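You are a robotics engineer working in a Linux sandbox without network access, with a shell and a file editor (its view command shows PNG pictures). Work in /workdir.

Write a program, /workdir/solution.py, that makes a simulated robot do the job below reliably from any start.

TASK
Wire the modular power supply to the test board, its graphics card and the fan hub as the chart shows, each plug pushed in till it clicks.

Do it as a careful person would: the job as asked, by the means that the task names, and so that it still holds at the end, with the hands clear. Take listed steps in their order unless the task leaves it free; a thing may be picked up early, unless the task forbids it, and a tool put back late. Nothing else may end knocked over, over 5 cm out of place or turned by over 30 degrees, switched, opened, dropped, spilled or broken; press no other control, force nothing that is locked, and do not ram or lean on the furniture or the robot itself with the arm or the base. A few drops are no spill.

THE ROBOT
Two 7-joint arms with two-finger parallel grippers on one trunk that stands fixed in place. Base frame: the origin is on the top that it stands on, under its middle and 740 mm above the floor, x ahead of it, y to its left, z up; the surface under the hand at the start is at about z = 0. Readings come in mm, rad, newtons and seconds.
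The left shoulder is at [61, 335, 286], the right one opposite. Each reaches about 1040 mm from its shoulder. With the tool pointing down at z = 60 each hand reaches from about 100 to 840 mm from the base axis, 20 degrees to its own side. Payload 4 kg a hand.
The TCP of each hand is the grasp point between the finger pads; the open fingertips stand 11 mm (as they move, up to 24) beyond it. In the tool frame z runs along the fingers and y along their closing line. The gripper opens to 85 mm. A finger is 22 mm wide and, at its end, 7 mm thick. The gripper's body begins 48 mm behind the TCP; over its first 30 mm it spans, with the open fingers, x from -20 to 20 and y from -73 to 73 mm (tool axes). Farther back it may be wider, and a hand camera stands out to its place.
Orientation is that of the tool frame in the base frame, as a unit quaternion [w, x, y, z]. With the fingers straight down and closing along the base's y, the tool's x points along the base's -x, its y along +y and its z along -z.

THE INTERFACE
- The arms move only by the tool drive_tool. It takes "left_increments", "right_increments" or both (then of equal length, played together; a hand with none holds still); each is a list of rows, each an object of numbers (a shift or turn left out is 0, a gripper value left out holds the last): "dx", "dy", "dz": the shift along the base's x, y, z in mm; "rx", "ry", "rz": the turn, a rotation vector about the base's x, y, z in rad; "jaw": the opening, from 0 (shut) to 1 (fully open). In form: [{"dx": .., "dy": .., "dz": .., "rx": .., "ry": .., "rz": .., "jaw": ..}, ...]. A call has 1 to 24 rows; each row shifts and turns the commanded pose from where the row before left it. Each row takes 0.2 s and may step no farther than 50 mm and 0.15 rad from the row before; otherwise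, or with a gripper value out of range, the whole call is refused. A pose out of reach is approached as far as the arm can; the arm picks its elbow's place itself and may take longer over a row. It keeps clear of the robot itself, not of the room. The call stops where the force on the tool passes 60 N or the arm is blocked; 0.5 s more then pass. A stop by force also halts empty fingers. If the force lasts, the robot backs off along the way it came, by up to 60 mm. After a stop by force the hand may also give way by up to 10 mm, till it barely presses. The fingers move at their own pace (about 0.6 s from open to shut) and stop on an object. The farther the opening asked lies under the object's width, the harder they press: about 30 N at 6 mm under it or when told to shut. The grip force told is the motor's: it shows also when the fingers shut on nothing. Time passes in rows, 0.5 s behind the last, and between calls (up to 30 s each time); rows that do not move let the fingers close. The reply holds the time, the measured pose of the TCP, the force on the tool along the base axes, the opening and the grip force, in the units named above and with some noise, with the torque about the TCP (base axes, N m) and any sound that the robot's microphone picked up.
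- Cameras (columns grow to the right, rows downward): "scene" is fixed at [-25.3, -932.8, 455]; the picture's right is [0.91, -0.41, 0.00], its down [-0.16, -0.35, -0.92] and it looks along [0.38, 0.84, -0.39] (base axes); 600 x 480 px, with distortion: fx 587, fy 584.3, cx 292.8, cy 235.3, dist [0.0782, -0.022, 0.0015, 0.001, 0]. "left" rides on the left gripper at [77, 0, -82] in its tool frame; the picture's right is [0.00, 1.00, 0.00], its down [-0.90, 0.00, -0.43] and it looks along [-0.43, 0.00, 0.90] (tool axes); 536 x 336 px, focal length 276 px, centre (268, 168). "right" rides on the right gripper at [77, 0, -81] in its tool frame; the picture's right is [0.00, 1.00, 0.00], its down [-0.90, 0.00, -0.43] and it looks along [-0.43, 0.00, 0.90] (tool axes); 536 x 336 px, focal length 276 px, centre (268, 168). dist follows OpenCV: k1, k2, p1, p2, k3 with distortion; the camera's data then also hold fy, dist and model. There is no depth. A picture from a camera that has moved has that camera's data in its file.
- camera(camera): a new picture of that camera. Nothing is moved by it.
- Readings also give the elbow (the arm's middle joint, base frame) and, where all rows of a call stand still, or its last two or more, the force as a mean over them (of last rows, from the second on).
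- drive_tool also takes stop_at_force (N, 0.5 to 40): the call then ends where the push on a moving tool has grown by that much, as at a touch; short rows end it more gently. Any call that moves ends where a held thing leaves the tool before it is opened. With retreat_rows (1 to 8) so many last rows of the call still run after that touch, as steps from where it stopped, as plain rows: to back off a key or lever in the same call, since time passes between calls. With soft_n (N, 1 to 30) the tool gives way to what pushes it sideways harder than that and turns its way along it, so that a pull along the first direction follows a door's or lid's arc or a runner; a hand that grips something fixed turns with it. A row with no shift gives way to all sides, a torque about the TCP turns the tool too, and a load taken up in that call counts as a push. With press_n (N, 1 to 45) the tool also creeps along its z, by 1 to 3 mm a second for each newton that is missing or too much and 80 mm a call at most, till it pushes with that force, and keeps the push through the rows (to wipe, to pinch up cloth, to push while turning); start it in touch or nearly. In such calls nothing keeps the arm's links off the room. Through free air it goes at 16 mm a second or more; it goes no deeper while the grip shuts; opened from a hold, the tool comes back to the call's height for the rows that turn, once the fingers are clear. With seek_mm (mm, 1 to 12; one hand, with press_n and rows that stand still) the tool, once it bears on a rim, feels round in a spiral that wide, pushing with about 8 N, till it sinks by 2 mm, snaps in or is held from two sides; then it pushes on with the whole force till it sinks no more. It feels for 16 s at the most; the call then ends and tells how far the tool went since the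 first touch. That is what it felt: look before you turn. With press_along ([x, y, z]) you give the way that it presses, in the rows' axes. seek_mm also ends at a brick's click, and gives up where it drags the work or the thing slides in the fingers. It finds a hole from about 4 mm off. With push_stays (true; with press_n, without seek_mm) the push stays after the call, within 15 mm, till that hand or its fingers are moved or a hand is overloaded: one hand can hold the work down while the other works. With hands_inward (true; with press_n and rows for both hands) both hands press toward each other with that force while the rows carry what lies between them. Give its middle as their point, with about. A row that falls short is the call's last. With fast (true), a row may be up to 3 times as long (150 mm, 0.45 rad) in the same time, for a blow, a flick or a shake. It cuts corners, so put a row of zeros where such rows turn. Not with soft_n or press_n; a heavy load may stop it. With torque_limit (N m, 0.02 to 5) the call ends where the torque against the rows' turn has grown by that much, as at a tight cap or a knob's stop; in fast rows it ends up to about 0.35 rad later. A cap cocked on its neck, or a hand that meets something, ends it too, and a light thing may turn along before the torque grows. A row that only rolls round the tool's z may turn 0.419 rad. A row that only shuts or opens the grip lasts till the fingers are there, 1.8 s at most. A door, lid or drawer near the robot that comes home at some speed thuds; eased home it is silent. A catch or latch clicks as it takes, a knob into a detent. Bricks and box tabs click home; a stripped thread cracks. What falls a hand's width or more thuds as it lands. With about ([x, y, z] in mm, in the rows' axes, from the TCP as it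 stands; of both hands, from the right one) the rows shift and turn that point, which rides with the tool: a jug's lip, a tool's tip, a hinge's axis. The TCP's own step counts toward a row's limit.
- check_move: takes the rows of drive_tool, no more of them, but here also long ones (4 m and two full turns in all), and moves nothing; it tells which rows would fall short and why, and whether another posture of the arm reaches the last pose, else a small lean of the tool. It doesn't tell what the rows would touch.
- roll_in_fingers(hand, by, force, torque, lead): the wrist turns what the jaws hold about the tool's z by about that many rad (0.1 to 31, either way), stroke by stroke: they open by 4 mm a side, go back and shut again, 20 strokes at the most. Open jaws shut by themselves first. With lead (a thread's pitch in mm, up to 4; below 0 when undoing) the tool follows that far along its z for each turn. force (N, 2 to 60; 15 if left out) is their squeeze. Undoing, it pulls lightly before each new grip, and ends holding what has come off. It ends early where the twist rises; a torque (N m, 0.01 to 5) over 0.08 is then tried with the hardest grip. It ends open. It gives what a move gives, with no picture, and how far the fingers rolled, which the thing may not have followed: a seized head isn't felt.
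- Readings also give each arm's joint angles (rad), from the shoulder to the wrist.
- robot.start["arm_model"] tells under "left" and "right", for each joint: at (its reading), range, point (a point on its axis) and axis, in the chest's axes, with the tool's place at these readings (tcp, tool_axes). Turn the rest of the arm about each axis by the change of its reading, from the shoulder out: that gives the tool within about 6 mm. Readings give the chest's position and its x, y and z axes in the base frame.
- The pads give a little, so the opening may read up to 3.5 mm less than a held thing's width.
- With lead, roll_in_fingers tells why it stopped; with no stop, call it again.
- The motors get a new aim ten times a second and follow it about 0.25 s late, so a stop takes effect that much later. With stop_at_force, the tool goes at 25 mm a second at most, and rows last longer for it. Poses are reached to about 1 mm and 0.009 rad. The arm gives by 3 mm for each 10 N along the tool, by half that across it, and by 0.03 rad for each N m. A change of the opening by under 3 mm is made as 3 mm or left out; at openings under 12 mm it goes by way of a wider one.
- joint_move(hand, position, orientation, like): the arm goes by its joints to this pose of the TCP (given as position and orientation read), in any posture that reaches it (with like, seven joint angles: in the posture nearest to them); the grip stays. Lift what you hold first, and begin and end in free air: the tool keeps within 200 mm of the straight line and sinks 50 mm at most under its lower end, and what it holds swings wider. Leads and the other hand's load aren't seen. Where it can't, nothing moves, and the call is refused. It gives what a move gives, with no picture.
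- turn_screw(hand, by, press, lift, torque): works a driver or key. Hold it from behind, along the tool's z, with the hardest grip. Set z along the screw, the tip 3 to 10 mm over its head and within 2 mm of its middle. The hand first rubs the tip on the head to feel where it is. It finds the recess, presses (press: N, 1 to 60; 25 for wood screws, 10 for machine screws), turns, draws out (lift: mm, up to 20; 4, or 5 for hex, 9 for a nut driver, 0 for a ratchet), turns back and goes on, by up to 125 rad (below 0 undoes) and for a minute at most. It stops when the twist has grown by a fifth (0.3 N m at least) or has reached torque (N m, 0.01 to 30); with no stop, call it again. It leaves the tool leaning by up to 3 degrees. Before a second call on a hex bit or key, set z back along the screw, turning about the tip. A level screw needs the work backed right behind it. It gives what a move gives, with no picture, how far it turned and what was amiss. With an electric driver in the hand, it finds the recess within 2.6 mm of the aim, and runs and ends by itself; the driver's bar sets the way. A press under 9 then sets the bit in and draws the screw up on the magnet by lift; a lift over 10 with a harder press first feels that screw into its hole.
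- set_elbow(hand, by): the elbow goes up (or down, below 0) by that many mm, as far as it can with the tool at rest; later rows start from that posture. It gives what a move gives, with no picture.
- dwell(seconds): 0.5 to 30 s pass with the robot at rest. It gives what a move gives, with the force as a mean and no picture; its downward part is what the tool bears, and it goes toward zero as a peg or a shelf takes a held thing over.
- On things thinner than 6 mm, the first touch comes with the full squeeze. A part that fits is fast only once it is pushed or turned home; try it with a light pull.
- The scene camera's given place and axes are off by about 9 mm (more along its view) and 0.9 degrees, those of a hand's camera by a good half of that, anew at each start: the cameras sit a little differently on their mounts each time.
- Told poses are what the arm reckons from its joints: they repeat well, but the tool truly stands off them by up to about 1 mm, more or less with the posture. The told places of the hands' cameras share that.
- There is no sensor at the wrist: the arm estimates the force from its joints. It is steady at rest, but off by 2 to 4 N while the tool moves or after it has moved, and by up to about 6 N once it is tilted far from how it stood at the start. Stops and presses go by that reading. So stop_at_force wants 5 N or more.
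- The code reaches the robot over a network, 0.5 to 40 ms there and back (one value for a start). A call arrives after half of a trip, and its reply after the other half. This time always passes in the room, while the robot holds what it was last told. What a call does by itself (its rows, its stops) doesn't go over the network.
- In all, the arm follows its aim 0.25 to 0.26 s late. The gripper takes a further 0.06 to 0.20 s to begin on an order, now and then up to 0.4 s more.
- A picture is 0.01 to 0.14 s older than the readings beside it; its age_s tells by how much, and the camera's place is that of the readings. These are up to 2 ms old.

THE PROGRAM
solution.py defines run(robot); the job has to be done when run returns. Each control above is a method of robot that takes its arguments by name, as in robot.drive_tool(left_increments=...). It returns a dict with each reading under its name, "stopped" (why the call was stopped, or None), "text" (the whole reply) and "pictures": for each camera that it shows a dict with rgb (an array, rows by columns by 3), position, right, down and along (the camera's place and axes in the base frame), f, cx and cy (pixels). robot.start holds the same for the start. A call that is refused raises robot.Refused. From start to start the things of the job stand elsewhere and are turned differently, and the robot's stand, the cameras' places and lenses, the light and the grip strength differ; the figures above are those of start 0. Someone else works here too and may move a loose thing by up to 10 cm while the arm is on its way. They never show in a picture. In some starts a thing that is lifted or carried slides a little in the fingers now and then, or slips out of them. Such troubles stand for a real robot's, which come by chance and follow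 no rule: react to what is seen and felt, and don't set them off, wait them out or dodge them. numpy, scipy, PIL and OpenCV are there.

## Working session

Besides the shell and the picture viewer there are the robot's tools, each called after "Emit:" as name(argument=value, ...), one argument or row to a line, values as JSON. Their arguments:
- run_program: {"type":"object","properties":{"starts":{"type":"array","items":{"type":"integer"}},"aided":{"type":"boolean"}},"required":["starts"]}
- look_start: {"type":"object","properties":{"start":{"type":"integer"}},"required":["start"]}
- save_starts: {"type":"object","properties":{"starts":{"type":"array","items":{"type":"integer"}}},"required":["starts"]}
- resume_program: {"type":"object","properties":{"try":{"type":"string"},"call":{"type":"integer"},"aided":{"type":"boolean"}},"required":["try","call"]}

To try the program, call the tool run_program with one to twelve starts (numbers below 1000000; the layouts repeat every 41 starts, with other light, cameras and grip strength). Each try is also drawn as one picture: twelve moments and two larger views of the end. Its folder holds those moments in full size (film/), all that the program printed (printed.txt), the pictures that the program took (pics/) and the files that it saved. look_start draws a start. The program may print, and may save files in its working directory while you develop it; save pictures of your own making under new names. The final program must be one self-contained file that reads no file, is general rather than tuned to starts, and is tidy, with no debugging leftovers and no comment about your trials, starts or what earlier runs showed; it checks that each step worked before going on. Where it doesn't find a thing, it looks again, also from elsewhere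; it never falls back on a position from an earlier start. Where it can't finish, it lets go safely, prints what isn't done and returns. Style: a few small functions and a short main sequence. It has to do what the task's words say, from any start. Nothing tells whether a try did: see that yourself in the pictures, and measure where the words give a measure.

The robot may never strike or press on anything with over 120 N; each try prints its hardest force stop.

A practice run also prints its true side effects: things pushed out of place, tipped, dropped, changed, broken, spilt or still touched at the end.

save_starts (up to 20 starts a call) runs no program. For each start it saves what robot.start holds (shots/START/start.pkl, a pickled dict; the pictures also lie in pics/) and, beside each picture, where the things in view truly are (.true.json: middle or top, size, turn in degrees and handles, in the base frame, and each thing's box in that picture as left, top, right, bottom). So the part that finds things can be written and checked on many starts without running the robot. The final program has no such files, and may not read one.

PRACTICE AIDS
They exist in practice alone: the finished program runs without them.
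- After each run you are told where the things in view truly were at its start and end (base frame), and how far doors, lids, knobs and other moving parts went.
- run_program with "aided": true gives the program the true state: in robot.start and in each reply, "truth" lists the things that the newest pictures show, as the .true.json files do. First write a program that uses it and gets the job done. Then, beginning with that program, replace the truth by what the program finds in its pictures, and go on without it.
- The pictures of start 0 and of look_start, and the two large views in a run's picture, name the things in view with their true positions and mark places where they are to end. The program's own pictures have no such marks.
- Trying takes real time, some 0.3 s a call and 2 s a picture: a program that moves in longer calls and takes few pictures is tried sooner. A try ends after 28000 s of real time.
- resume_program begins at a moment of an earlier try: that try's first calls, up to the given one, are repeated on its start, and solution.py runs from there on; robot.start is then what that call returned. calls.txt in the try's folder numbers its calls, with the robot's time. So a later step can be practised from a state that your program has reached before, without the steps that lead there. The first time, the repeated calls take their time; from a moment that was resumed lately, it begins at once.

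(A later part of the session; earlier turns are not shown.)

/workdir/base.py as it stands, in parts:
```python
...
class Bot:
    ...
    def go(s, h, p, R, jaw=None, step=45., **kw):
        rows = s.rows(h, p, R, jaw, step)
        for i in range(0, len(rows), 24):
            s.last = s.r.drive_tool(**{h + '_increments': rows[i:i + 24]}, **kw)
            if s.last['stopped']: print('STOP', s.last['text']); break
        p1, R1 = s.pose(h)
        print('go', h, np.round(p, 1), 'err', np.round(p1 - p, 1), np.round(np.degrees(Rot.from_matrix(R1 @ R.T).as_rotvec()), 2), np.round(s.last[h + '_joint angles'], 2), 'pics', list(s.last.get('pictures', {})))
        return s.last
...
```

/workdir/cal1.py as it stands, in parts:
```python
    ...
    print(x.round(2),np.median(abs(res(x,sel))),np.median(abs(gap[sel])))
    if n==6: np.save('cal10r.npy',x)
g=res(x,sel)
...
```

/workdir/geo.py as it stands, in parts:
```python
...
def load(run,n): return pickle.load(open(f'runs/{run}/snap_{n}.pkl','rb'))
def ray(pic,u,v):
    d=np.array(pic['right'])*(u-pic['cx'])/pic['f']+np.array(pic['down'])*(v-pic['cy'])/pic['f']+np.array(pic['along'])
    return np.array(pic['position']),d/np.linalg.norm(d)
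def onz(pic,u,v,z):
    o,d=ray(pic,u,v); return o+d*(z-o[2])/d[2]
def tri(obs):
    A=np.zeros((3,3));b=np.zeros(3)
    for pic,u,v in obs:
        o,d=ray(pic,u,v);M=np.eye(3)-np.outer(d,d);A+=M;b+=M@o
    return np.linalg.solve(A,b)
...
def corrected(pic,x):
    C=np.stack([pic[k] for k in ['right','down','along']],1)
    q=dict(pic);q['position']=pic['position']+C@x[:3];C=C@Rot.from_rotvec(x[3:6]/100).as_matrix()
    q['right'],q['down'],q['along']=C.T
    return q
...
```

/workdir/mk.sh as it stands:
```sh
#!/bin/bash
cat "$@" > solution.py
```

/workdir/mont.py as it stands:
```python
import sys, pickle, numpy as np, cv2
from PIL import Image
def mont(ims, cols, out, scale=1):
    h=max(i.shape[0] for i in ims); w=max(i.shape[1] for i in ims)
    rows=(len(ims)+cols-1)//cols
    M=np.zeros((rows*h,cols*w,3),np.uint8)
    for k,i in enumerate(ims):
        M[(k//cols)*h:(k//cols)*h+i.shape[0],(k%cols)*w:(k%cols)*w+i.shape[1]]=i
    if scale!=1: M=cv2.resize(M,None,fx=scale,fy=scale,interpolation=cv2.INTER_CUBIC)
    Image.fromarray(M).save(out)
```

View /workdir/v/a.png

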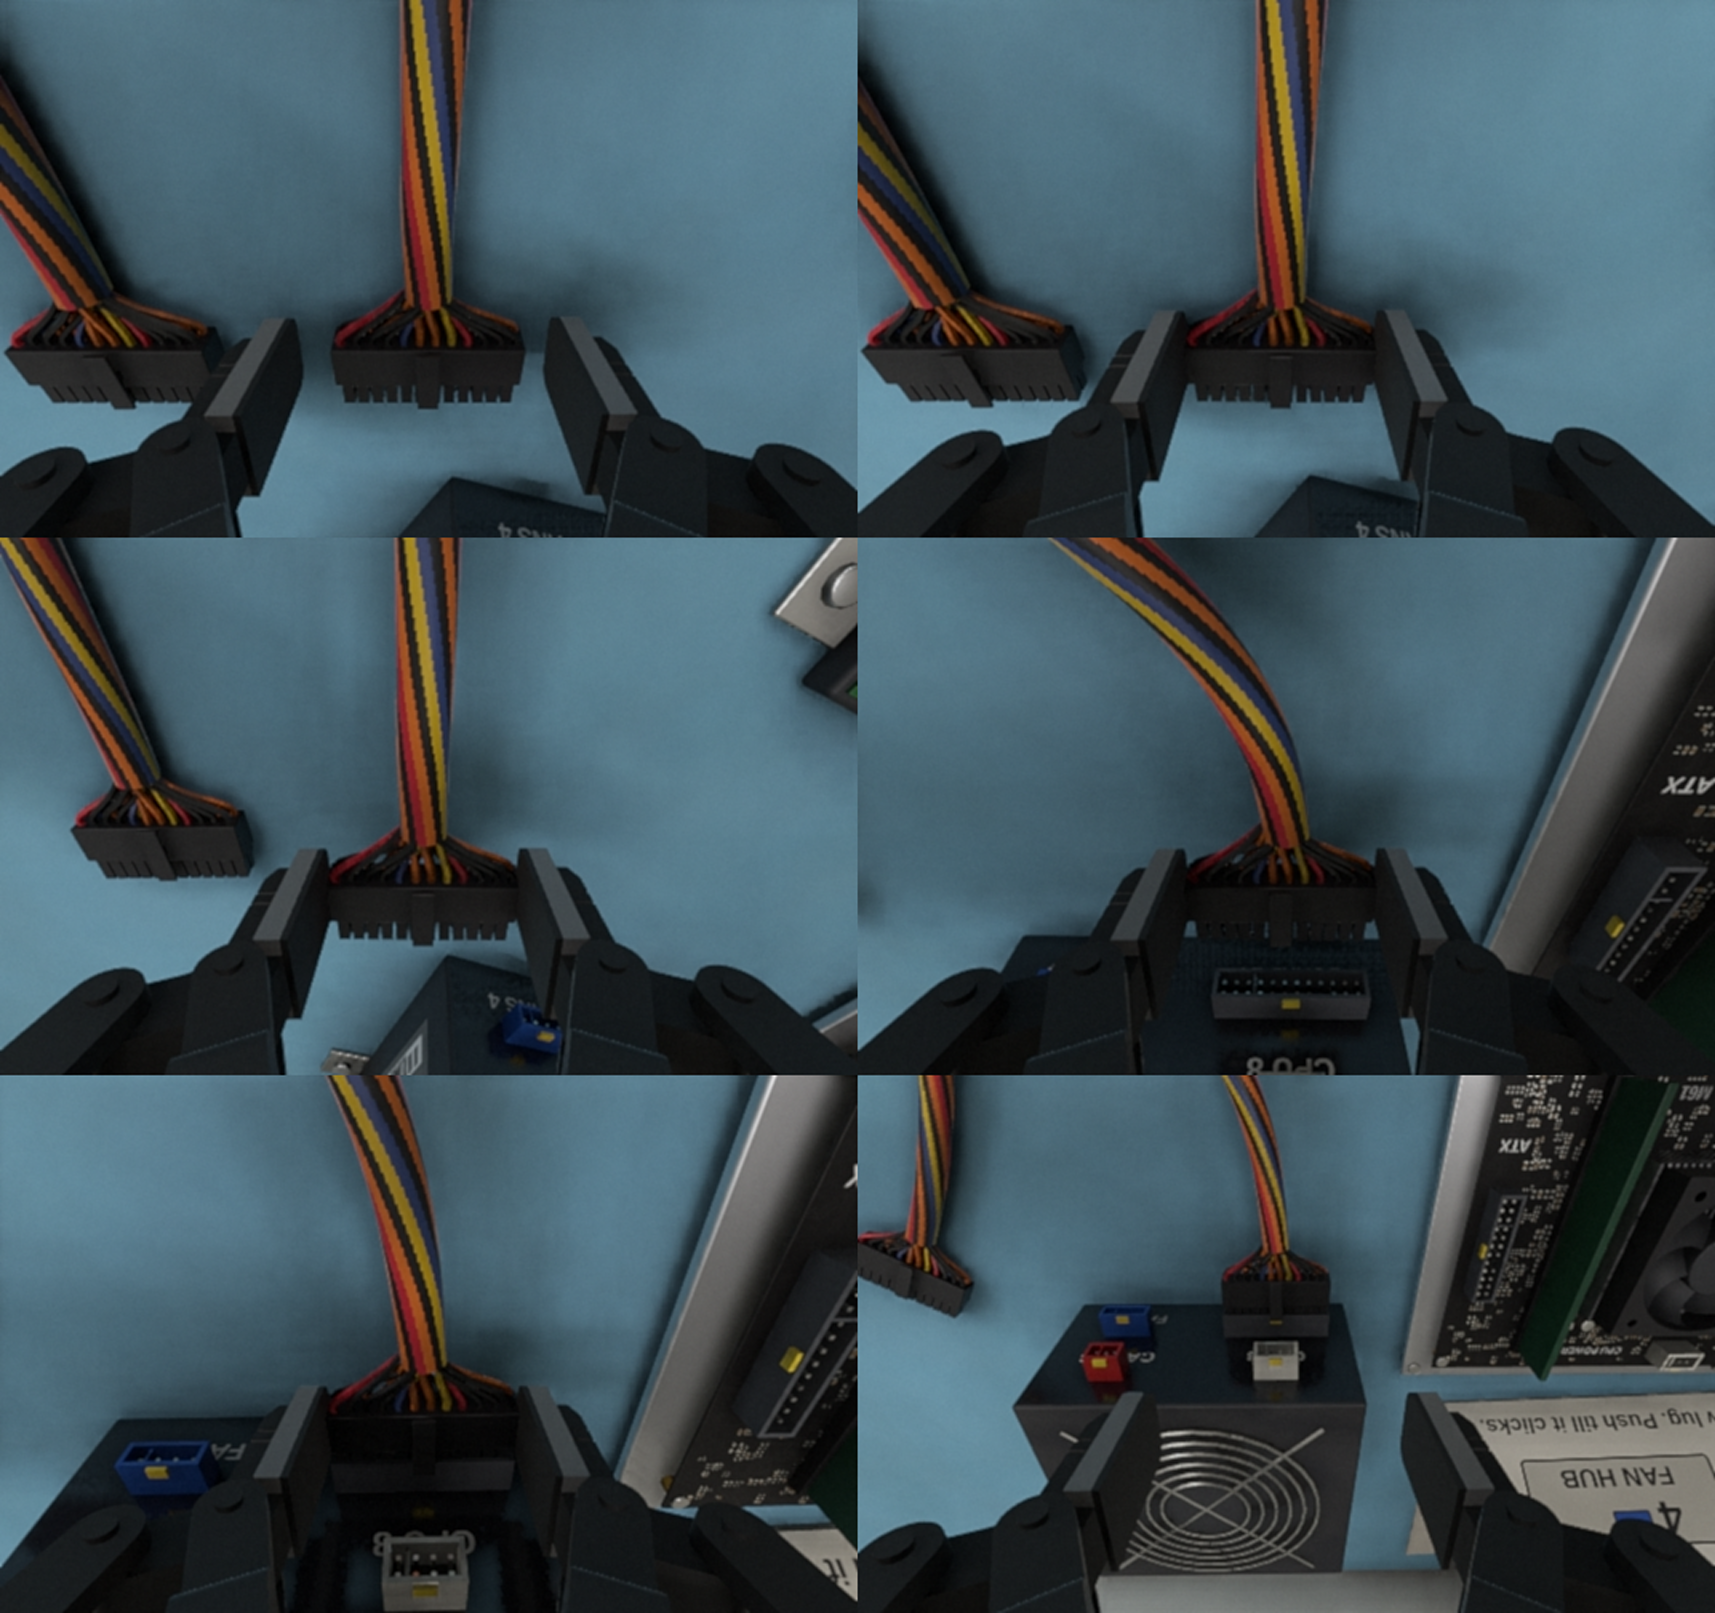

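```bash
cd /workdir; cat > lay.py <<'E'
from geo import *
from mont import mont
import json
def top(pic,z,x0=0,x1=800,y0=-700,y1=750,s=2):
    X,Y=np.meshgrid(np.arange(x0,x1,s),np.arange(y0,y1,s),indexing='ij')
    P=np.stack([X,Y,0*X+z],-1).reshape(-1,3)
    q=P-pic['position'];zz=q@pic['along'];xn=(q@pic['right'])/zz;yn=(q@pic['down'])/zz
    if 'dist' in pic:
        k1,k2,p1,p2,k3=pic['dist'];r2=xn*xn+yn*yn;f=1+k1*r2+k2*r2*r2
        bad=r2>1.2
        xn,yn=xn*f+2*p1*xn*yn+p2*(r2+2*xn*xn),yn*f+p1*(r2+2*yn*yn)+2*p2*xn*yn
        xn[bad]=9
    u=pic['cx']+pic['f']*xn;v=pic['cy']+pic.get('fy',pic['f'])*yn;u[zz<0]=-99
    return cv2.remap(pic['rgb'],u.reshape(X.shape).astype(np.float32),v.reshape(X.shape).astype(np.float32),cv2.INTER_LINEAR)
if __name__=='__main__':
    D=[pickle.load(open(f'shots/{s}/start.pkl','rb')) for s in range(40)]
    g=lambda im: cv2.GaussianBlur(cv2.cvtColor(im,cv2.COLOR_RGB2GRAY),(0,0),1)
    T=g(top(D[10]['pictures']['right'],86))
    tp=T[(440)//2:(590)//2,(-225+700)//2:(-65+700)//2]
    out={}
    for s,d in enumerate(D):
        best=(0,)
        for c in ['right','scene']:
            m=cv2.matchTemplate(g(top(d['pictures'][c],86)),tp,cv2.TM_CCOEFF_NORMED)
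            m[:100]=0;m[280:]=0;m[:,:160]=0;m[:,320:]=0
            _,v,_,l=cv2.minMaxLoc(m)
            best=max(best,(v,l[1]*2-440,l[0]*2-700+225,c))
        ch=[t for c in ['scene','left','right'] for t in json.load(open(f'shots/{s}/pics/000_{c}.true.json'))['things'] if 'chart' in t['name']][0]
        out[s]=best[1:3]
        print(s,round(best[0],2),best[1:],'chart rel',ch['centre'][0]-best[1],ch['centre'][1]-best[2],ch['yaw'], 'left elbow',d['left_elbow'])
    pickle.dump(out,open('layout.pkl','wb'))
    ims=[]
    for s in [10,21,25,26,36,12,9,5,31]:
        im=top(D[s]['pictures']['scene'],0)[::-1,::-1].copy()
        for x in range(0,800,100):
            for y in range(-700,750,100): cv2.circle(im,(int((748-y)/2),int((798-x)/2)),2 if y else 4,(255,255,0),-1)
        cv2.putText(im,str(s)+str(out[s]),(10,30),0,1,(255,255,0),2);ims.append(im)
    mont(ims,3,'v/a.png',0.9)
E
python3 lay.py
```

```text
0 0.96 (-42, -57, 'right') chart rel 597.0 209.0 -88.0 left elbow [296.0, 295.0, 632.0]
1 0.97 (10, -3, 'right') chart rel 597.0 216.0 -96.0 left elbow [175.9, 346.9, 689.8]
2 0.8 (-4, -9, 'right') chart rel 603.0 252.0 -82.0 left elbow [210.9, 318.2, 678.9]
3 0.86 (-36, 47, 'right') chart rel 608.0 174.0 -88.0 left elbow [203.0, 414.9, 673.1]
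4 0.73 (4, 1, 'right') chart rel 595.0 256.0 -89.0 left elbow [127.0, 313.1, 701.1]
5 0.82 (-40, -41, 'right') chart rel 588.0 188.0 -90.0 left elbow [215.0, 251.0, 669.0]
6 0.76 (0, 49, 'right') chart rel 622.0 216.0 -94.0 left elbow [111.1, 333.9, 704.0]
7 0.93 (-40, -3, 'right') chart rel 611.0 194.0 -91.0 left elbow [209.0, 300.7, 678.0]
8 0.79 (16, 1, 'right') chart rel 603.0 183.0 -89.0 left elbow [139.0, 305.0, 698.2]
9 0.93 (-94, -63, 'right') chart rel 611.0 202.0 -94.0 left elbow [226.9, 301.0, 671.1]
10 1.0 (0, -1, 'right') chart rel 605.0 218.0 -88.0 left elbow [195.9, 320.9, 684.0]
11 0.84 (12, -1, 'right') chart rel 627.0 236.0 -91.0 left elbow [76.0, 330.0, 706.0]
12 0.64 (-38, -61, 'scene') chart rel 559.0 236.0 -87.0 left elbow [269.1, 183.2, 620.0]
13 0.95 (6, -1, 'right') chart rel 602.0 244.0 -85.0 left elbow [215.1, 383.2, 674.1]
14 0.97 (6, 1, 'right') chart rel 586.0 203.0 -84.0 left elbow [181.0, 401.0, 683.1]
15 0.95 (8, 3, 'right') chart rel 609.0 251.0 -90.0 left elbow [202.0, 304.1, 681.2]
16 0.87 (12, 13, 'right') chart rel 625.0 168.0 -90.0 left elbow [140.0, 312.0, 699.0]
17 0.75 (8, -3, 'right') chart rel 603.0 230.0 -93.0 left elbow [191.1, 345.0, 685.1]
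18 0.82 (14, 3, 'right') chart rel 593.0 206.0 -80.0 left elbow [185.1, 362.0, 685.9]
19 0.8 (8, -59, 'right') chart rel 607.0 208.0 -95.0 left elbow [219.0, 261.9, 669.1]
20 0.85 (8, 7, 'right') chart rel 617.0 198.0 -95.0 left elbow [185.0, 328.0, 687.7]
21 0.48 (-190, -155, 'right') chart rel 682.0 328.0 -88.0 left elbow [287.9, 164.0, 598.2]
22 0.83 (6, 3, 'right') chart rel 592.0 219.0 -88.0 left elbow [218.1, 391.1, 671.0]
23 0.85 (6, -3, 'right') chart rel 606.0 199.0 -83.0 left elbow [188.0, 332.1, 686.9]
24 0.82 (4, 1, 'right') chart rel 643.0 230.0 -89.0 left elbow [135.9, 304.0, 698.9]
25 0.66 (-136, -97, 'scene') chart rel 592.0 197.0 -91.0 left elbow [230.8, 151.8, 626.9]
26 0.74 (2, 101, 'right') chart rel 598.0 209.0 -85.0 left elbow [187.1, 571.0, 605.9]
27 0.9 (10, 3, 'right') chart rel 588.0 232.0 -91.0 left elbow [122.2, 316.1, 701.9]
28 0.87 (8, 3, 'right') chart rel 606.0 250.0 -82.0 left elbow [226.0, 333.1, 673.0]
29 0.86 (10, 3, 'right') chart rel 617.0 170.0 -88.0 left elbow [221.0, 333.9, 674.0]
30 0.87 (14, -1, 'right') chart rel 616.0 219.0 -86.0 left elbow [116.2, 317.0, 703.1]
31 0.75 (-56, 51, 'right') chart rel 600.0 204.0 -88.0 left elbow [179.0, 435.0, 675.9]
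32 0.96 (2, -3, 'right') chart rel 603.0 211.0 -91.0 left elbow [129.0, 313.1, 701.0]
33 0.88 (16, -49, 'right') chart rel 596.0 300.0 -96.0 left elbow [151.2, 297.1, 694.9]
34 0.86 (6, 57, 'right') chart rel 628.0 237.0 -94.0 left elbow [194.9, 401.0, 678.1]
35 0.96 (16, 3, 'right') chart rel 624.0 205.0 -87.0 left elbow [194.9, 343.0, 684.0]
36 0.78 (-44, 55, 'right') chart rel 599.0 254.0 -87.0 left elbow [88.1, 352.1, 705.0]
37 0.92 (-92, 9, 'right') chart rel 613.0 198.0 -82.0 left elbow [230.0, 336.9, 671.1]
38 0.93 (-46, -53, 'right') chart rel 615.0 225.0 -96.0 left elbow [298.9, 244.8, 621.0]
39 0.79 (16, 1, 'right') chart rel 613.0 201.0 -90.0 left elbow [158.9, 358.0, 694.0]
```

View /workdir/v/a.png

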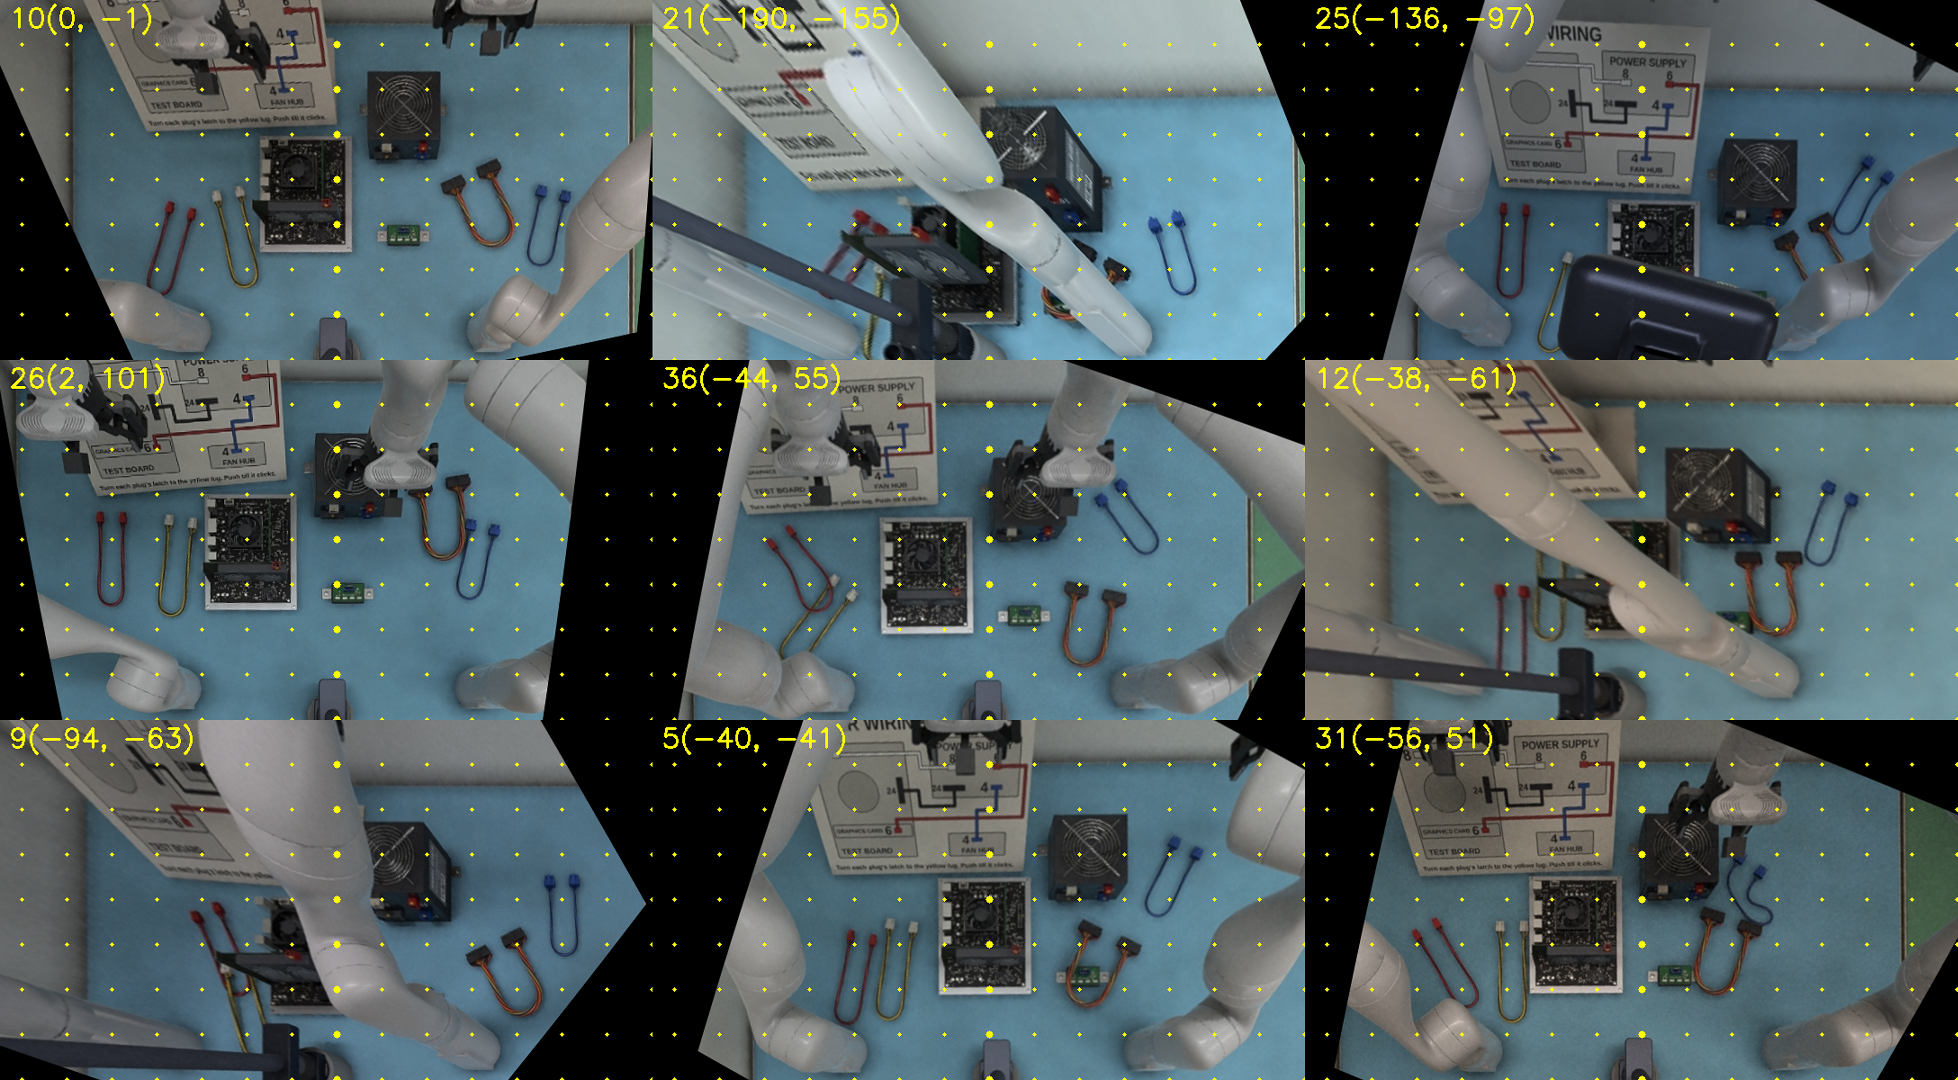

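```bash
cd /workdir; python3 - <<'E'
from geo import *
from mont import mont
D=[pickle.load(open(f'shots/{s}/start.pkl','rb')) for s in (11,14,15,0)]
ims=[D[0]['pictures']['scene']['rgb'][0:150,280:480],D[1]['pictures']['scene']['rgb'][0:150,330:530],D[2]['pictures']['scene']['rgb'][40:190,40:240],D[2]['pictures']['scene']['rgb'][70:220,230:430]]
mont([(255*(i/255.)**0.6).astype(np.uint8) for i in ims],2,'v/a.png',4)
print(D[0]['pictures']['scene']['position'],D[0]['right_position'],D[1]['pictures']['scene']['position'],D[1]['right_position'],D[2]['pictures']['scene']['position'])
x=np.load('cal10r.npy');R='004_start10'
P={n:corrected(load(R,n)['pic'],x) for n in ['r0','r1','r2','chart','r3','r4']}
def a(n,x,y):
    i=['l0','r0','r1','r2','chart','r3'].index(n)
    return (P[n],(x-(i%2)*911)/1.7,(y-(i//2)*571)/1.7)
print('chart foot',onz(*a('chart',304,1198),0),onz(*a('r2',1300,931),0))
print('chart 4',tri([a('chart',458,1313),a('r2',1458,1039),a('r3',1673,1427)]))
print('chart 24',tri([a('chart',522,1463),a('r3',1722,1556)]))
print('chart top',tri([a('chart',326,1632),a('r3',1540,1702)]))
print('wall',onz(*a('r1',400,1115),0),onz(*a('r3',1000,1443),0))
print('psu top',onz(*a('r1',272,921),86),onz(*a('r1',503,921),86),onz(*a('r1',297,1077),86),onz(*a('r1',497,1077),86))
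print('plate',onz(*a('r2',1246,897),5),onz(*a('r2',1553,897),5))
E
```

```text
[-136.  -848.8  343.5] [424.3, -176.9, 343.5] [ -11.  -879.5  415.2] [487.1, -241.4, 323.9] [-1051.7 -1387.3  1372.3]
chart foot [5.22988378e+02 4.19481038e-01 0.00000000e+00] [522.39755398   3.81916063   0.        ]
chart 4 [549.40307709 105.35082857  72.79036311]
chart 24 [597.66516441 148.49087514 160.98189875]
chart top [661.58943607  11.82047602 266.17568191]
wall [ 744.24229483 -155.7010204     0.        ] [ 7.54348456e+02 -5.71339775e+02  2.84217094e-14]
psu top [ 442.85716094 -212.33755946   86.        ] [442.87528208 -68.91765401  86.        ] [ 581.16755971 -216.37707105   86.        ] [581.74870539 -66.77139757  86.        ]
plate [491.89221244 -30.6757394    5.        ] [489.48272106 177.62658248   5.        ]
```

View /workdir/v/a.png

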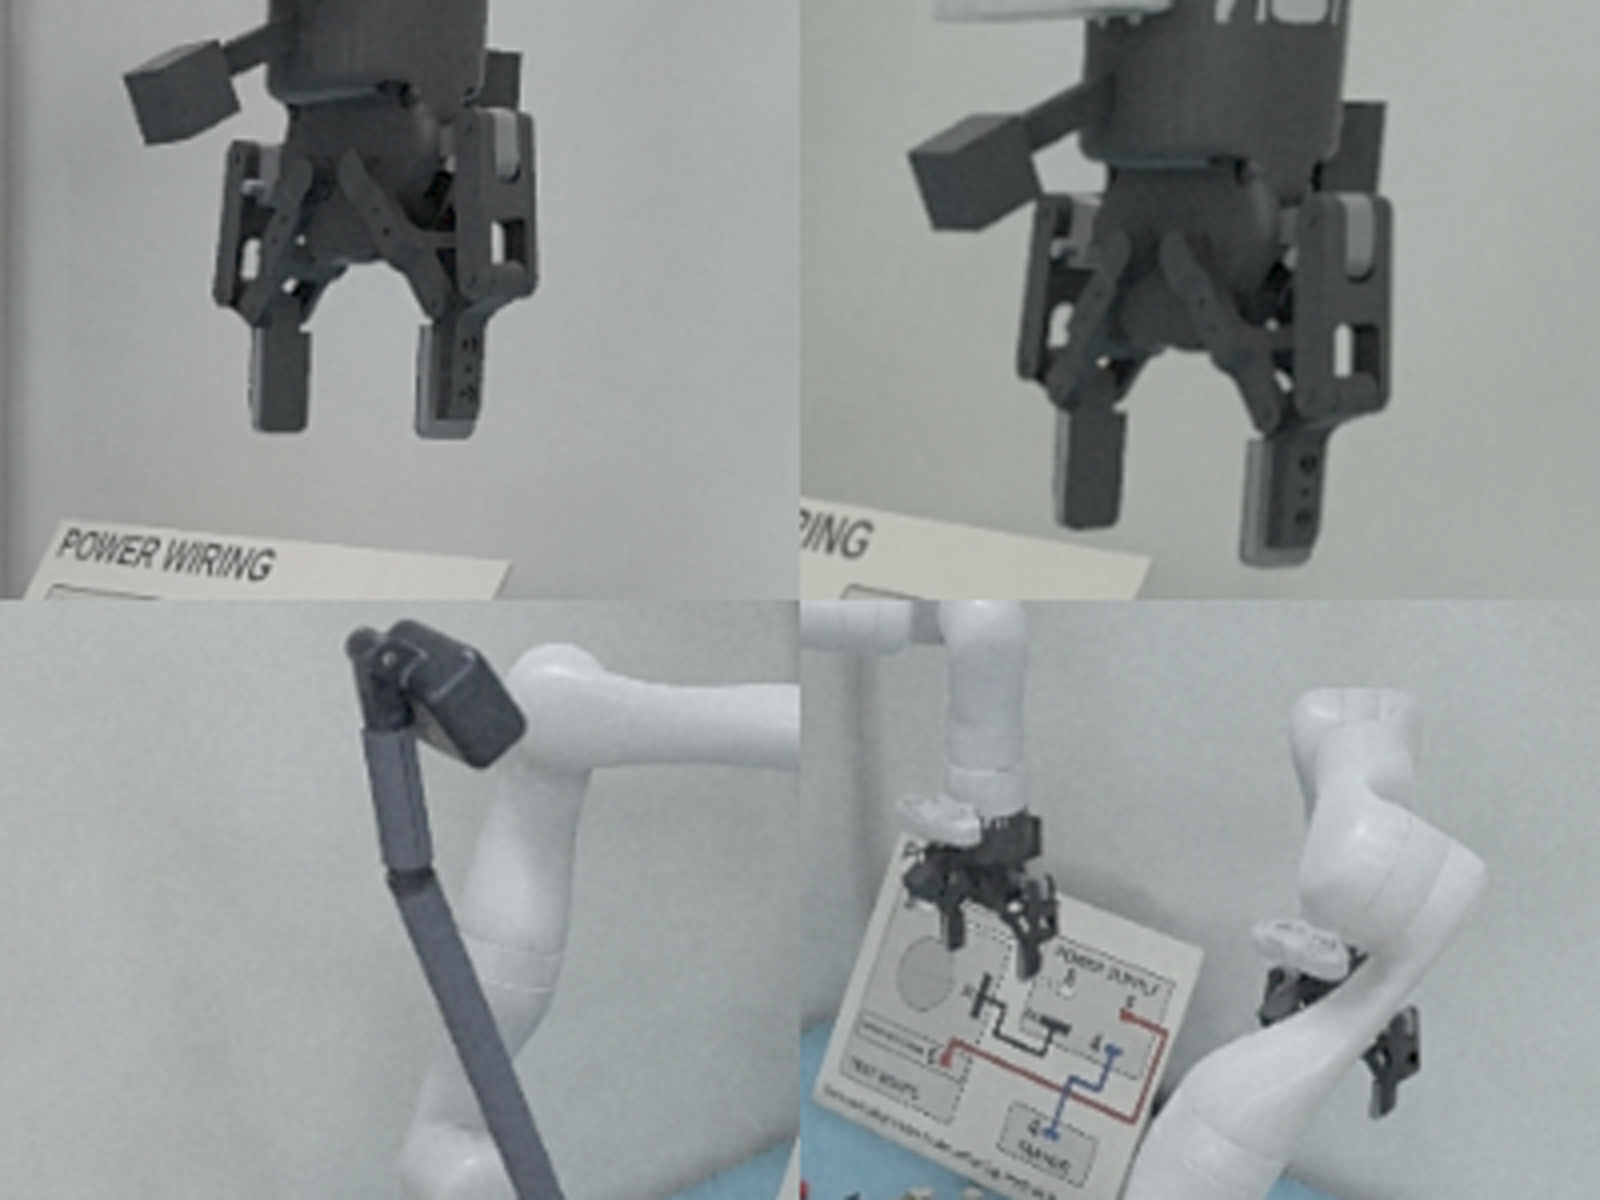

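```bash
cd /workdir; cat > motion.py <<'E'
import numpy as np, cv2, pickle
from scipy.spatial.transform import Rotation as Rot


def turn(axes, *degrees):
    return Rot.from_euler(axes, degrees if len(axes) > 1 else degrees[0], degrees=True).as_matrix()


def pose(place=(0, 0, 0), axes=np.eye(3)):
    T = np.eye(4)
    T[:3, :3], T[:3, 3] = axes, place
    return T


def apply(T, points):
    return np.asarray(points, float) @ T[:3, :3].T + T[:3, 3]


def unit(v):
    return v / np.linalg.norm(v, axis=-1, keepdims=True)


inv = np.linalg.inv
LIMITS = np.array([[-3.05, 3.05], [-2.19, 2.19], [-3.05, 3.05], [0.04, 2.53], [-3.05, 3.05], [-2.04, 2.04], [-3.05, 3.05]])
UPPER, FORE, HAND = 421.0, 314.5, 309.5
HAND_BALLS = np.array([[0, 0, -70, 25], [0, 45, -55, 22], [0, -45, -55, 22], [0, 0, -110, 40], [0, 0, -160, 46],
                       [0, 0, -230, 46], [0, 0, -310, 55], [83, 0, -94, 20], [55, 25, -160, 22], [55, -25, -160, 22]], float)
BLOCKS = np.array([[[443, -215, 0], [583, -67, 92]], [[280, -5, 0], [315, 190, 112]], [[230, -30, 0], [490, 178, 50]]], float)


class Arm:
    def __init__(self, cell, name):
        self.cell, self.name = cell, name
        self.side = 1 if name == 'left' else -1
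        self.shoulder = np.array([60., 330 * self.side, 286])
        self.aim = None

    def read(self, what):
        return np.array(self.cell.last[f'{self.name}_{what}'], float)

    @property
    def tool(self):
        return pose(self.read('position'), Rot.from_quat(np.roll(self.read('orientation'), -1)).as_matrix())

    def balls(self, T, elbows):
        wrist = apply(T, [0, 0, -HAND])
        links = [self.shoulder + (elbows - self.shoulder) * k for k in (0.3, 0.55, 0.8, 1)]
        links += [elbows + (wrist - elbows) * k for k in (0.3, 0.65)]
        hand = np.broadcast_to(apply(T, HAND_BALLS[:, :3]), (len(elbows), len(HAND_BALLS), 3))
        return np.concatenate([np.stack(links, 1), hand], 1), np.r_[55, 55, 60, 70, 50, 45, HAND_BALLS[:, 3]]

    def postures(self, T):
        wrist = apply(T, [0, 0, -HAND])
        span = np.linalg.norm(wrist - self.shoulder)
        way = (wrist - self.shoulder) / span
        near = np.clip((UPPER ** 2 - FORE ** 2 + span ** 2) / (2 * span), 0, UPPER - 1)
        up = unit(np.array([0, 0, 1.]) - way * way[2])
        swing = np.radians(np.arange(-84, 85, 6))[:, None]
        elbows = self.shoulder + near * way + np.sqrt(UPPER ** 2 - near ** 2) * (np.cos(swing) * up + np.sin(swing) * np.cross(way, up))
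        upper, fore = unit(elbows - self.shoulder), unit(wrist - elbows)
        hinge = unit(np.cross(upper, fore))
        first = Rot.from_matrix(np.stack([np.cross(hinge, upper), hinge, upper], -1)).as_euler('ZYZ')
        last = Rot.from_matrix(np.stack([np.cross(hinge, fore), hinge, fore], 1) @ T[:3, :3] @ np.diag([-1, -1, 1])).as_euler('ZYZ')
        bend = np.arccos(np.clip((upper * fore).sum(1), -1, 1))
        q = np.vstack([np.c_[first * [1, s, 1] + (s < 0) * np.array([np.pi, 0, np.pi]), bend, last * [1, w, 1] + (w < 0) * np.array([np.pi, 0, np.pi])]
                       for s in (1, -1) for w in (1, -1)])
        q = (q * [-self.side, 1, self.side, 1, self.side, 1, self.side] + np.pi) % (2 * np.pi) - np.pi
        return q, np.tile(elbows, (4, 1)), span

    def costs(self, T, other=None):
        q, elbows, span = self.postures(T)
        room = np.minimum(q - LIMITS[:, 0], LIMITS[:, 1] - q)
        cost = (np.clip(1 - room / 0.3, 0, None) ** 2 * 4 + (room < 0.06) * 100).sum(1) + (span > 722) * 100 + (707 - elbows[:, 2]) / 400
        points, radii = self.balls(T, elbows)
        gaps = self.cell.clearance(points) - radii
        others, sizes = other if other is not None else self.cell.other(self).body()
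        gaps = np.minimum(gaps, (np.linalg.norm(points[:, :, None] - others, axis=-1) - sizes).min(2) - radii)
        want = np.where(radii > 44, 60, 20)
        return q, cost + (np.clip(1 - gaps / want, 0, None) ** 2 * 6 + (gaps < 0) * 100).sum(1), elbows

    def body(self):
        points, radii = self.balls(self.tool, self.read('elbow')[None])
        return points[0], radii

    def plan(self, path, q0=None, other=None):
        last = (self.read('joint angles') if q0 is None else q0)[None]
        total, trail = np.zeros(1), []
        for T in path:
            q, cost, _ = self.costs(T, other)
            jump = np.abs(q[:, None] - last[None])
            through = total[None] + 0.3 * (jump ** 2).sum(2) + 100 * (jump.max(2) > 1.3)
            trail.append((q, through.argmin(1)))
            total, last = through.min(1) + cost, q
        k, chosen = total.argmin(), []
        for q, back in reversed(trail):
            chosen.insert(0, q[k])
            k = back[k]
        return total.min(), chosen

    def travel(self, *goals):
        path = between(self.tool, *goals)
        cost, joints = self.plan(path)
        print('travel', self.name, len(path), round(cost, 1), goals[-1][:3, 3].round(0), joints[-1].round(2))
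        for T, q in zip(path, joints):
            self.cell.last = self.cell.robot.joint_move(hand=self.name, position=T[:3, 3].tolist(), like=q.tolist(),
                                                        orientation=np.roll(Rot.from_matrix(T[:3, :3]).as_quat(), 1).tolist())
            self.aim = T
            self.log('jm', q)

    def log(self, what, q=None):
        r = self.cell.last; h = self.name; T = self.tool
        print('   ', what, h, r['t'], r[h + '_position'], 'e', (T[:3, 3] - self.aim[:3, 3]).round(1), np.degrees(Rot.from_matrix(T[:3, :3] @ self.aim[:3, :3].T).as_rotvec()).round(1),
              'F', r[h + '_contact_force'], 'T', r[h + '_ft_torque'], 'w', r[h + '_width'], r[h + '_gripper_force'], '' if q is None else ('dq', np.abs(q - self.read('joint angles')).max().round(2)),
              (r['stopped'] or '')[:60], {k: v for k, v in r.items() if not k.startswith(('left', 'right', 'chest', 'stopped')) and k not in ('t', 'text', 'pictures', 'truth')} or '')

    def drive(self, rows, **options):
        self.cell.last = self.cell.robot.drive_tool(**{self.name + '_increments': rows}, **options)
        if self.cell.last['stopped'] or options.get('press_n'):
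            self.aim = self.tool
        self.log('dr')
        return self.cell.last

    def shift(self, T, step=25., **options):
        move = np.r_[T[:3, 3] - self.aim[:3, 3], Rot.from_matrix(T[:3, :3] @ self.aim[:3, :3].T).as_rotvec()]
        n = int(np.clip(np.ceil(max(np.linalg.norm(move[:3]) / step, np.linalg.norm(move[3:]) / 0.1)), 1, 24))
        self.aim = T
        return self.drive([dict(zip(('dx', 'dy', 'dz', 'rx', 'ry', 'rz'), (move / n).tolist()))] * n, **options)

    def jaws(self, width):
        return self.drive([{'jaw': float(np.clip(width / 85, 0, 1))}])


def between(*poses):
    path = []
    for A, B in zip(poses, poses[1:]):
        move, spin = B[:3, 3] - A[:3, 3], Rot.from_matrix(B[:3, :3] @ A[:3, :3].T).as_rotvec()
        n = int(max(1, np.ceil(np.linalg.norm(move) / 140), np.ceil(np.linalg.norm(spin) / 0.6)))
        path += [pose(A[:3, 3] + move * k / n, Rot.from_rotvec(spin * k / n).as_matrix() @ A[:3, :3]) for k in range(1, n + 1)]
    return path


class Cell:
    def __init__(self, robot):
        self.robot, self.last = robot, robot.start
        self.left, self.right = Arm(self, 'left'), Arm(self, 'right')
        self.left.aim, self.right.aim = self.left.tool, self.right.tool
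        self.offset = np.zeros(3)

    def other(self, arm):
        return self.right if arm is self.left else self.left

    def clearance(self, points):
        p = points - self.offset
        x, y, z = np.moveaxis(p, -1, 0)
        gaps = [z, 740 - x, 585 - y, np.maximum.reduce([(495 + 0.55 * z - x) * 0.876, z - 268, -45 - y])]
        gaps += [np.linalg.norm(p - np.clip(p, low, high), axis=-1) for low, high in BLOCKS]
        mast = np.stack([40 - 0.35 * (np.clip(points[..., 2], 100, 700) - 100), 0 * y, np.minimum(points[..., 2], 700)], -1)
        return np.minimum.reduce(gaps + [np.linalg.norm(points - mast, axis=-1) - 45])


def tip(width):
    return 11 + 0.93 * (np.sqrt(57.15 ** 2 - (width / 2 - 4.8) ** 2) - 43)


def grip(a, u, theta, front, width):
    t = np.radians(theta)
    z, x = np.array([np.sin(t), 0, -np.cos(t)]), np.array([np.cos(t), 0, np.sin(t)]) * (1 if front else -1)
    return pose(np.array([a, 0, u]) - z * tip(width), np.stack([x, np.cross(z, x), z], 1))
E
cat > dbg.py <<'E'

def snap(c, cam, name):
    r = c.robot.camera(camera=cam)
    pickle.dump(dict(pic=r['pictures'][cam], reading={k: v for k, v in c.last.items() if k != 'pictures'}, truth=r.get('truth')), open(f'snap_{name}.pkl', 'wb'))
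    return r
def truth(r, key):
    T = [t for t in r.get('truth') or [] if key in t['name'] and 'plug' in t['name']]
    print('TRUTH', [(t['centre'], t['yaw'], t['tilt'], t['foot_top_z']) for t in T])
    return T
def lying(x, y, yaw):
    return pose([x, y, 5], turn('z', yaw + 90)) @ pose([9, 0, 0])
def up(T, dz): return pose([0, 0, dz]) @ T
E
python3 - <<'E'
import pickle,warnings
from motion import *
class R: start=pickle.load(open('shots/10/start.pkl','rb'))
c=Cell(R)
for a in (c.left,c.right):
    q,e,s=a.postures(a.tool)
    k=np.abs(q-a.read('joint angles')).sum(1).argmin()
    print(q[k].round(2),a.read('joint angles'),e[k].round(),a.read('elbow'))
E
```

```text
[ 0.07  0.33 -0.55  1.56  0.17  1.3   2.5 ] [ 0.108  0.335 -0.496  1.543  0.164  1.304  2.519] [195. 320. 685.] [195.9 320.9 684. ]
[-0.62  0.57 -1.35  1.49  0.55  1.52  2.42] [-0.585  0.592 -1.311  1.466  0.567  1.515  2.428] [ 243. -462.  641.] [ 246.1 -465.   638.1]
```

```bash
cd /workdir; cat > exp2.py <<'E'

FWD = turn('y', 180) @ turn('z', 180)
def run(robot):
    c = Cell(robot); L, R = c.left, c.right
    for a, y in ((L, 280), (R, -200)):
        yaws = [-a.side * k for k in (130, 60, 0)] if False else [a.side * k for k in (120, 60, 0)]
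        best = min(([pose([400, y, 320], turn('z', s * k) @ FWD) for k in (120, 60, 0)] for s in (1, -1)), key=lambda g: a.plan(between(a.tool, *g))[0])
        a.travel(*best)
    A = lying(360, 216, -79); g1 = grip(13.5, -4, 0, True, 16)
    L.jaws(34)
    L.travel(up(A @ g1, 150), up(A @ g1, 60)); snap(c, 'left', 'pre')
    L.shift(A @ g1); L.jaws(0); truth(snap(c, 'left', 'held'), 'white')
    L.shift(up(A @ g1, 40))
    H = pose([340, 230, 130], turn('ZY', 70, 45))
    L.travel(H @ g1); truth(snap(c, 'left', 'shown'), 'white')
    g2 = grip(-1.5, 0, 90, True, 19)
    R.jaws(40)
    R.travel(pose([330, -50, 300], turn('z', 30) @ FWD), H @ pose([-90, 0, 30]) @ g2); truth(snap(c, 'right', 'far'), 'white')
    R.travel(H @ pose([-40, 0, 15]) @ g2); snap(c, 'right', 'mid')
    R.shift(H @ pose([-15, 0, 0]) @ g2)
    R.shift(H @ g2, 5); truth(snap(c, 'right', 'at'), 'white'); snap(c, 'scene', 's1')
    R.jaws(0); L.jaws(40)
    L.shift(H @ pose([20, 0, 25]) @ g1); truth(snap(c, 'right', 'got'), 'white'); snap(c, 'left', 'got_l')
    L.travel(pose([400, 380, 250], turn('z', 0) @ FWD))
    S = pose([462.6, 116, 33], turn('y', 90))
    R.travel(up(S @ g2, 100)); truth(snap(c, 'right', 'over'), 'white'); snap(c, 'left', 'over_l'); snap(c, 'scene', 's2')
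    R.travel(up(S @ g2, 30)); truth(snap(c, 'right', 'near'), 'white')
    R.shift(up(S @ g2, 13)); truth(snap(c, 'right', 'near2'), 'white')
    R.drive([{}] * 2)
    R.drive([{'dz': -1}] * 12, stop_at_force=8); truth(snap(c, 'right', 'touch'), 'white')
    r = R.drive([{}] * 10, press_n=30); print(r['text']); truth(snap(c, 'right', 'in'), 'white')
    R.jaws(34); R.shift(up(R.tool, 80)); truth(snap(c, 'right', 'after'), 'white'); snap(c, 'scene', 's3')
E
./mk.sh motion.py dbg.py exp2.py
```

```text
(no output)
```

Emit:
run_program(
  starts=[10],
  aided=true,
)

```text
start 10: the program ran to its end; ended at 76 s after 64 calls; force stops 0; side effects: none; picture: runs/007_start10/film.png
truly, at the start (base frame, mm): twenty-four-pin power lead middle [310.0, -333.0, 6.0]; black twenty-four-pin plug middle [379.0, -256.0, 7.0], turned -66.0 degrees; black twenty-four-pin plug middle [414.0, -334.0, 7.0], turned -66.0 degrees; eight-pin power lead middle [243.0, 220.0, 4.0]; white eight-pin plug middle [350.0, 267.0, 7.0], turned -79.0 degrees; white eight-pin plug middle [360.0, 216.0, 7.0], turned -79.0 degrees; six-pin power lead middle [218.0, 382.0, 4.0]; red six-pin plug middle [327.0, 375.0, 7.0], turned -107.0 degrees; red six-pin plug middle [313.0, 327.0, 7.0], turned -107.0 degrees; four-pin power lead middle [268.0, -455.0, 3.0]; blue four-pin plug middle [363.0, -448.0, 7.0], turned -102.0 degrees; blue four-pin plug middle [352.0, -501.0, 7.0], turned -102.0 degrees; wiring chart middle [605.0, 217.0, 133.0], turned -88.0 degrees
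truly, at the end (base frame, mm): black twenty-four-pin plug middle [414.0, -334.0, 7.0], turned -66.0 degrees; eight-pin power lead middle [324.0, 145.0, 65.0]; white eight-pin plug middle [353.0, 269.0, 10.0], turned -29.0 degrees; white eight-pin plug middle [453.0, 121.0, 47.0], turned -47.0 degrees; six-pin power lead middle [218.0, 382.0, 4.0]; red six-pin plug middle [327.0, 375.0, 7.0], turned -107.0 degrees; red six-pin plug middle [313.0, 327.0, 7.0], turned -107.0 degrees; four-pin power lead middle [268.0, -455.0, 3.0]; blue four-pin plug middle [363.0, -448.0, 7.0], turned -102.0 degrees; blue four-pin plug middle [352.0, -501.0, 7.0], turned -102.0 degrees; wiring chart middle [605.0, 217.0, 133.0], turned -88.0 degrees
), ([465.0, 116.0, 141.0], -90.0, 3, [122.0, 160.0])]
travel right 1 0.4 [463. 116.  88.] [ 0.77  0.89 -0.13  1.19  0.12  1.06 -0.91]
    jm right 66.6 [462.4, 115.8, 88.1] e [-0.2 -0.2 -0.4] [ 0.  -0.1 -0.1] F [0.7, 0.0, 0.3] T [0.15, 0.01, -0.07] w 18.9 40.8 ('dq', np.float64(0.0))  
TRUTH [([353.0, 271.0, 12.0], -31.0, 74, [-2.0, 25.0]), ([465.0, 115.0, 71.0], -90.0, 3, [52.0, 90.0])]
    dr right 67.3 [462.8, 116.3, 71.2] e [ 0.2  0.3 -0.3] [ 0.   0.  -0.1] F [0.6, 0.8, 1.1] T [-0.03, 0.09, -0.13] w 18.9 40.9   
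TRUTH [([354.0, 270.0, 11.0], -34.0, 73, [-2.0, 24.0]), ([465.0, 116.0, 54.0], -90.0, 3, [35.0, 73.0])]
    dr right 68.3 [462.6, 116.1, 71.1] e [ 0.   0.1 -0.4] [ 0.   0.  -0.1] F [0.5, 0.6, 0.9] T [0.01, 0.06, -0.13] w 18.9 40.9   
    dr right 70.8 [463.0, 116.3, 67.9] e [0. 0. 0.] [0. 0. 0.] F [0.0, -0.5, 0.9] T [0.08, 0.12, -0.12] w 18.9 40.6  stopped in row 10 (right hand): the force on the tool change 
TRUTH [([354.0, 270.0, 11.0], -34.0, 73, [-2.0, 23.0]), ([465.0, 116.0, 51.0], -90.0, 3, [32.0, 70.0])]
    dr right 73.3 [463.3, 116.0, 66.3] e [0. 0. 0.] [0. 0. 0.] F [-8.3, -10.1, 29.7] T [0.0, 0.14, 0.06] w 18.9 41.1   
t: 73.3
left_position: [400.0, 380.1, 250.6]
left_orientation: [0.001, 1.0, 0.002, 0.0]
left_contact_force: [2.2, -0.2, 0.5]
left_mean force: [2.02, -0.22, 0.42]
left_ft_torque: [-0.08, 0.14, -0.07]
left_width: 39.7
left_gripper_force: 0.0
left_joint angles: [-0.188, 0.154, -0.042, 1.887, 0.005, 1.103, 0.141]
left_elbow: [122.0, 347.0, 701.9]
right_position: [463.3, 116.0, 66.3]
right_orientation: [0.0, 1.0, -0.001, 0.001]
right_contact_force: [-8.3, -10.1, 29.7]
right_mean force: [-6.96, -8.63, 25.23]
right_ft_torque: [0.0, 0.14, 0.06]
right_width: 18.9
right_gripper_force: 41.1
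right_joint angles: [0.773, 0.923, -0.124, 1.208, 0.119, 1.016, -0.913]
right_elbow: [304.0, -100.0, 539.9]
right joints allow a turn about the tool's z of: [2.793, -4.538]
chest position: [-0.1, 0.0, 285.8]
chest axes: [[1.0, 0.0, 0.0004], [0.0, 1.0, 0.0001], [-0.0004, -0.0001, 1.0]]
TRUTH [([354.0, 270.0, 11.0], -34.0, 73, [-2.0, 23.0]), ([465.0, 116.0, 51.0], -90.0, 3, [32.0, 70.0])]
    dr right 74.9 [463.1, 116.0, 66.2] e [-0.2  0.  -0.1] [ 0.   0.1 -0. ] F [0.6, 0.3, 0.8] T [0.06, 0.01, 0.04] w 34.3 0.0   
    dr right 76.2 [462.5, 115.9, 128.7] e [ -0.6  -0.1 -17.5] [0.  0.  0.1] F [0.5, 0.6, -0.3] T [0.05, 0.14, -0.03] w 34.3 0.0   
TRUTH [([353.0, 269.0, 10.0], -29.0, 84, [-1.0, 22.0]), ([453.0, 121.0, 47.0], -47.0, 56, [27.0, 66.0])]
```

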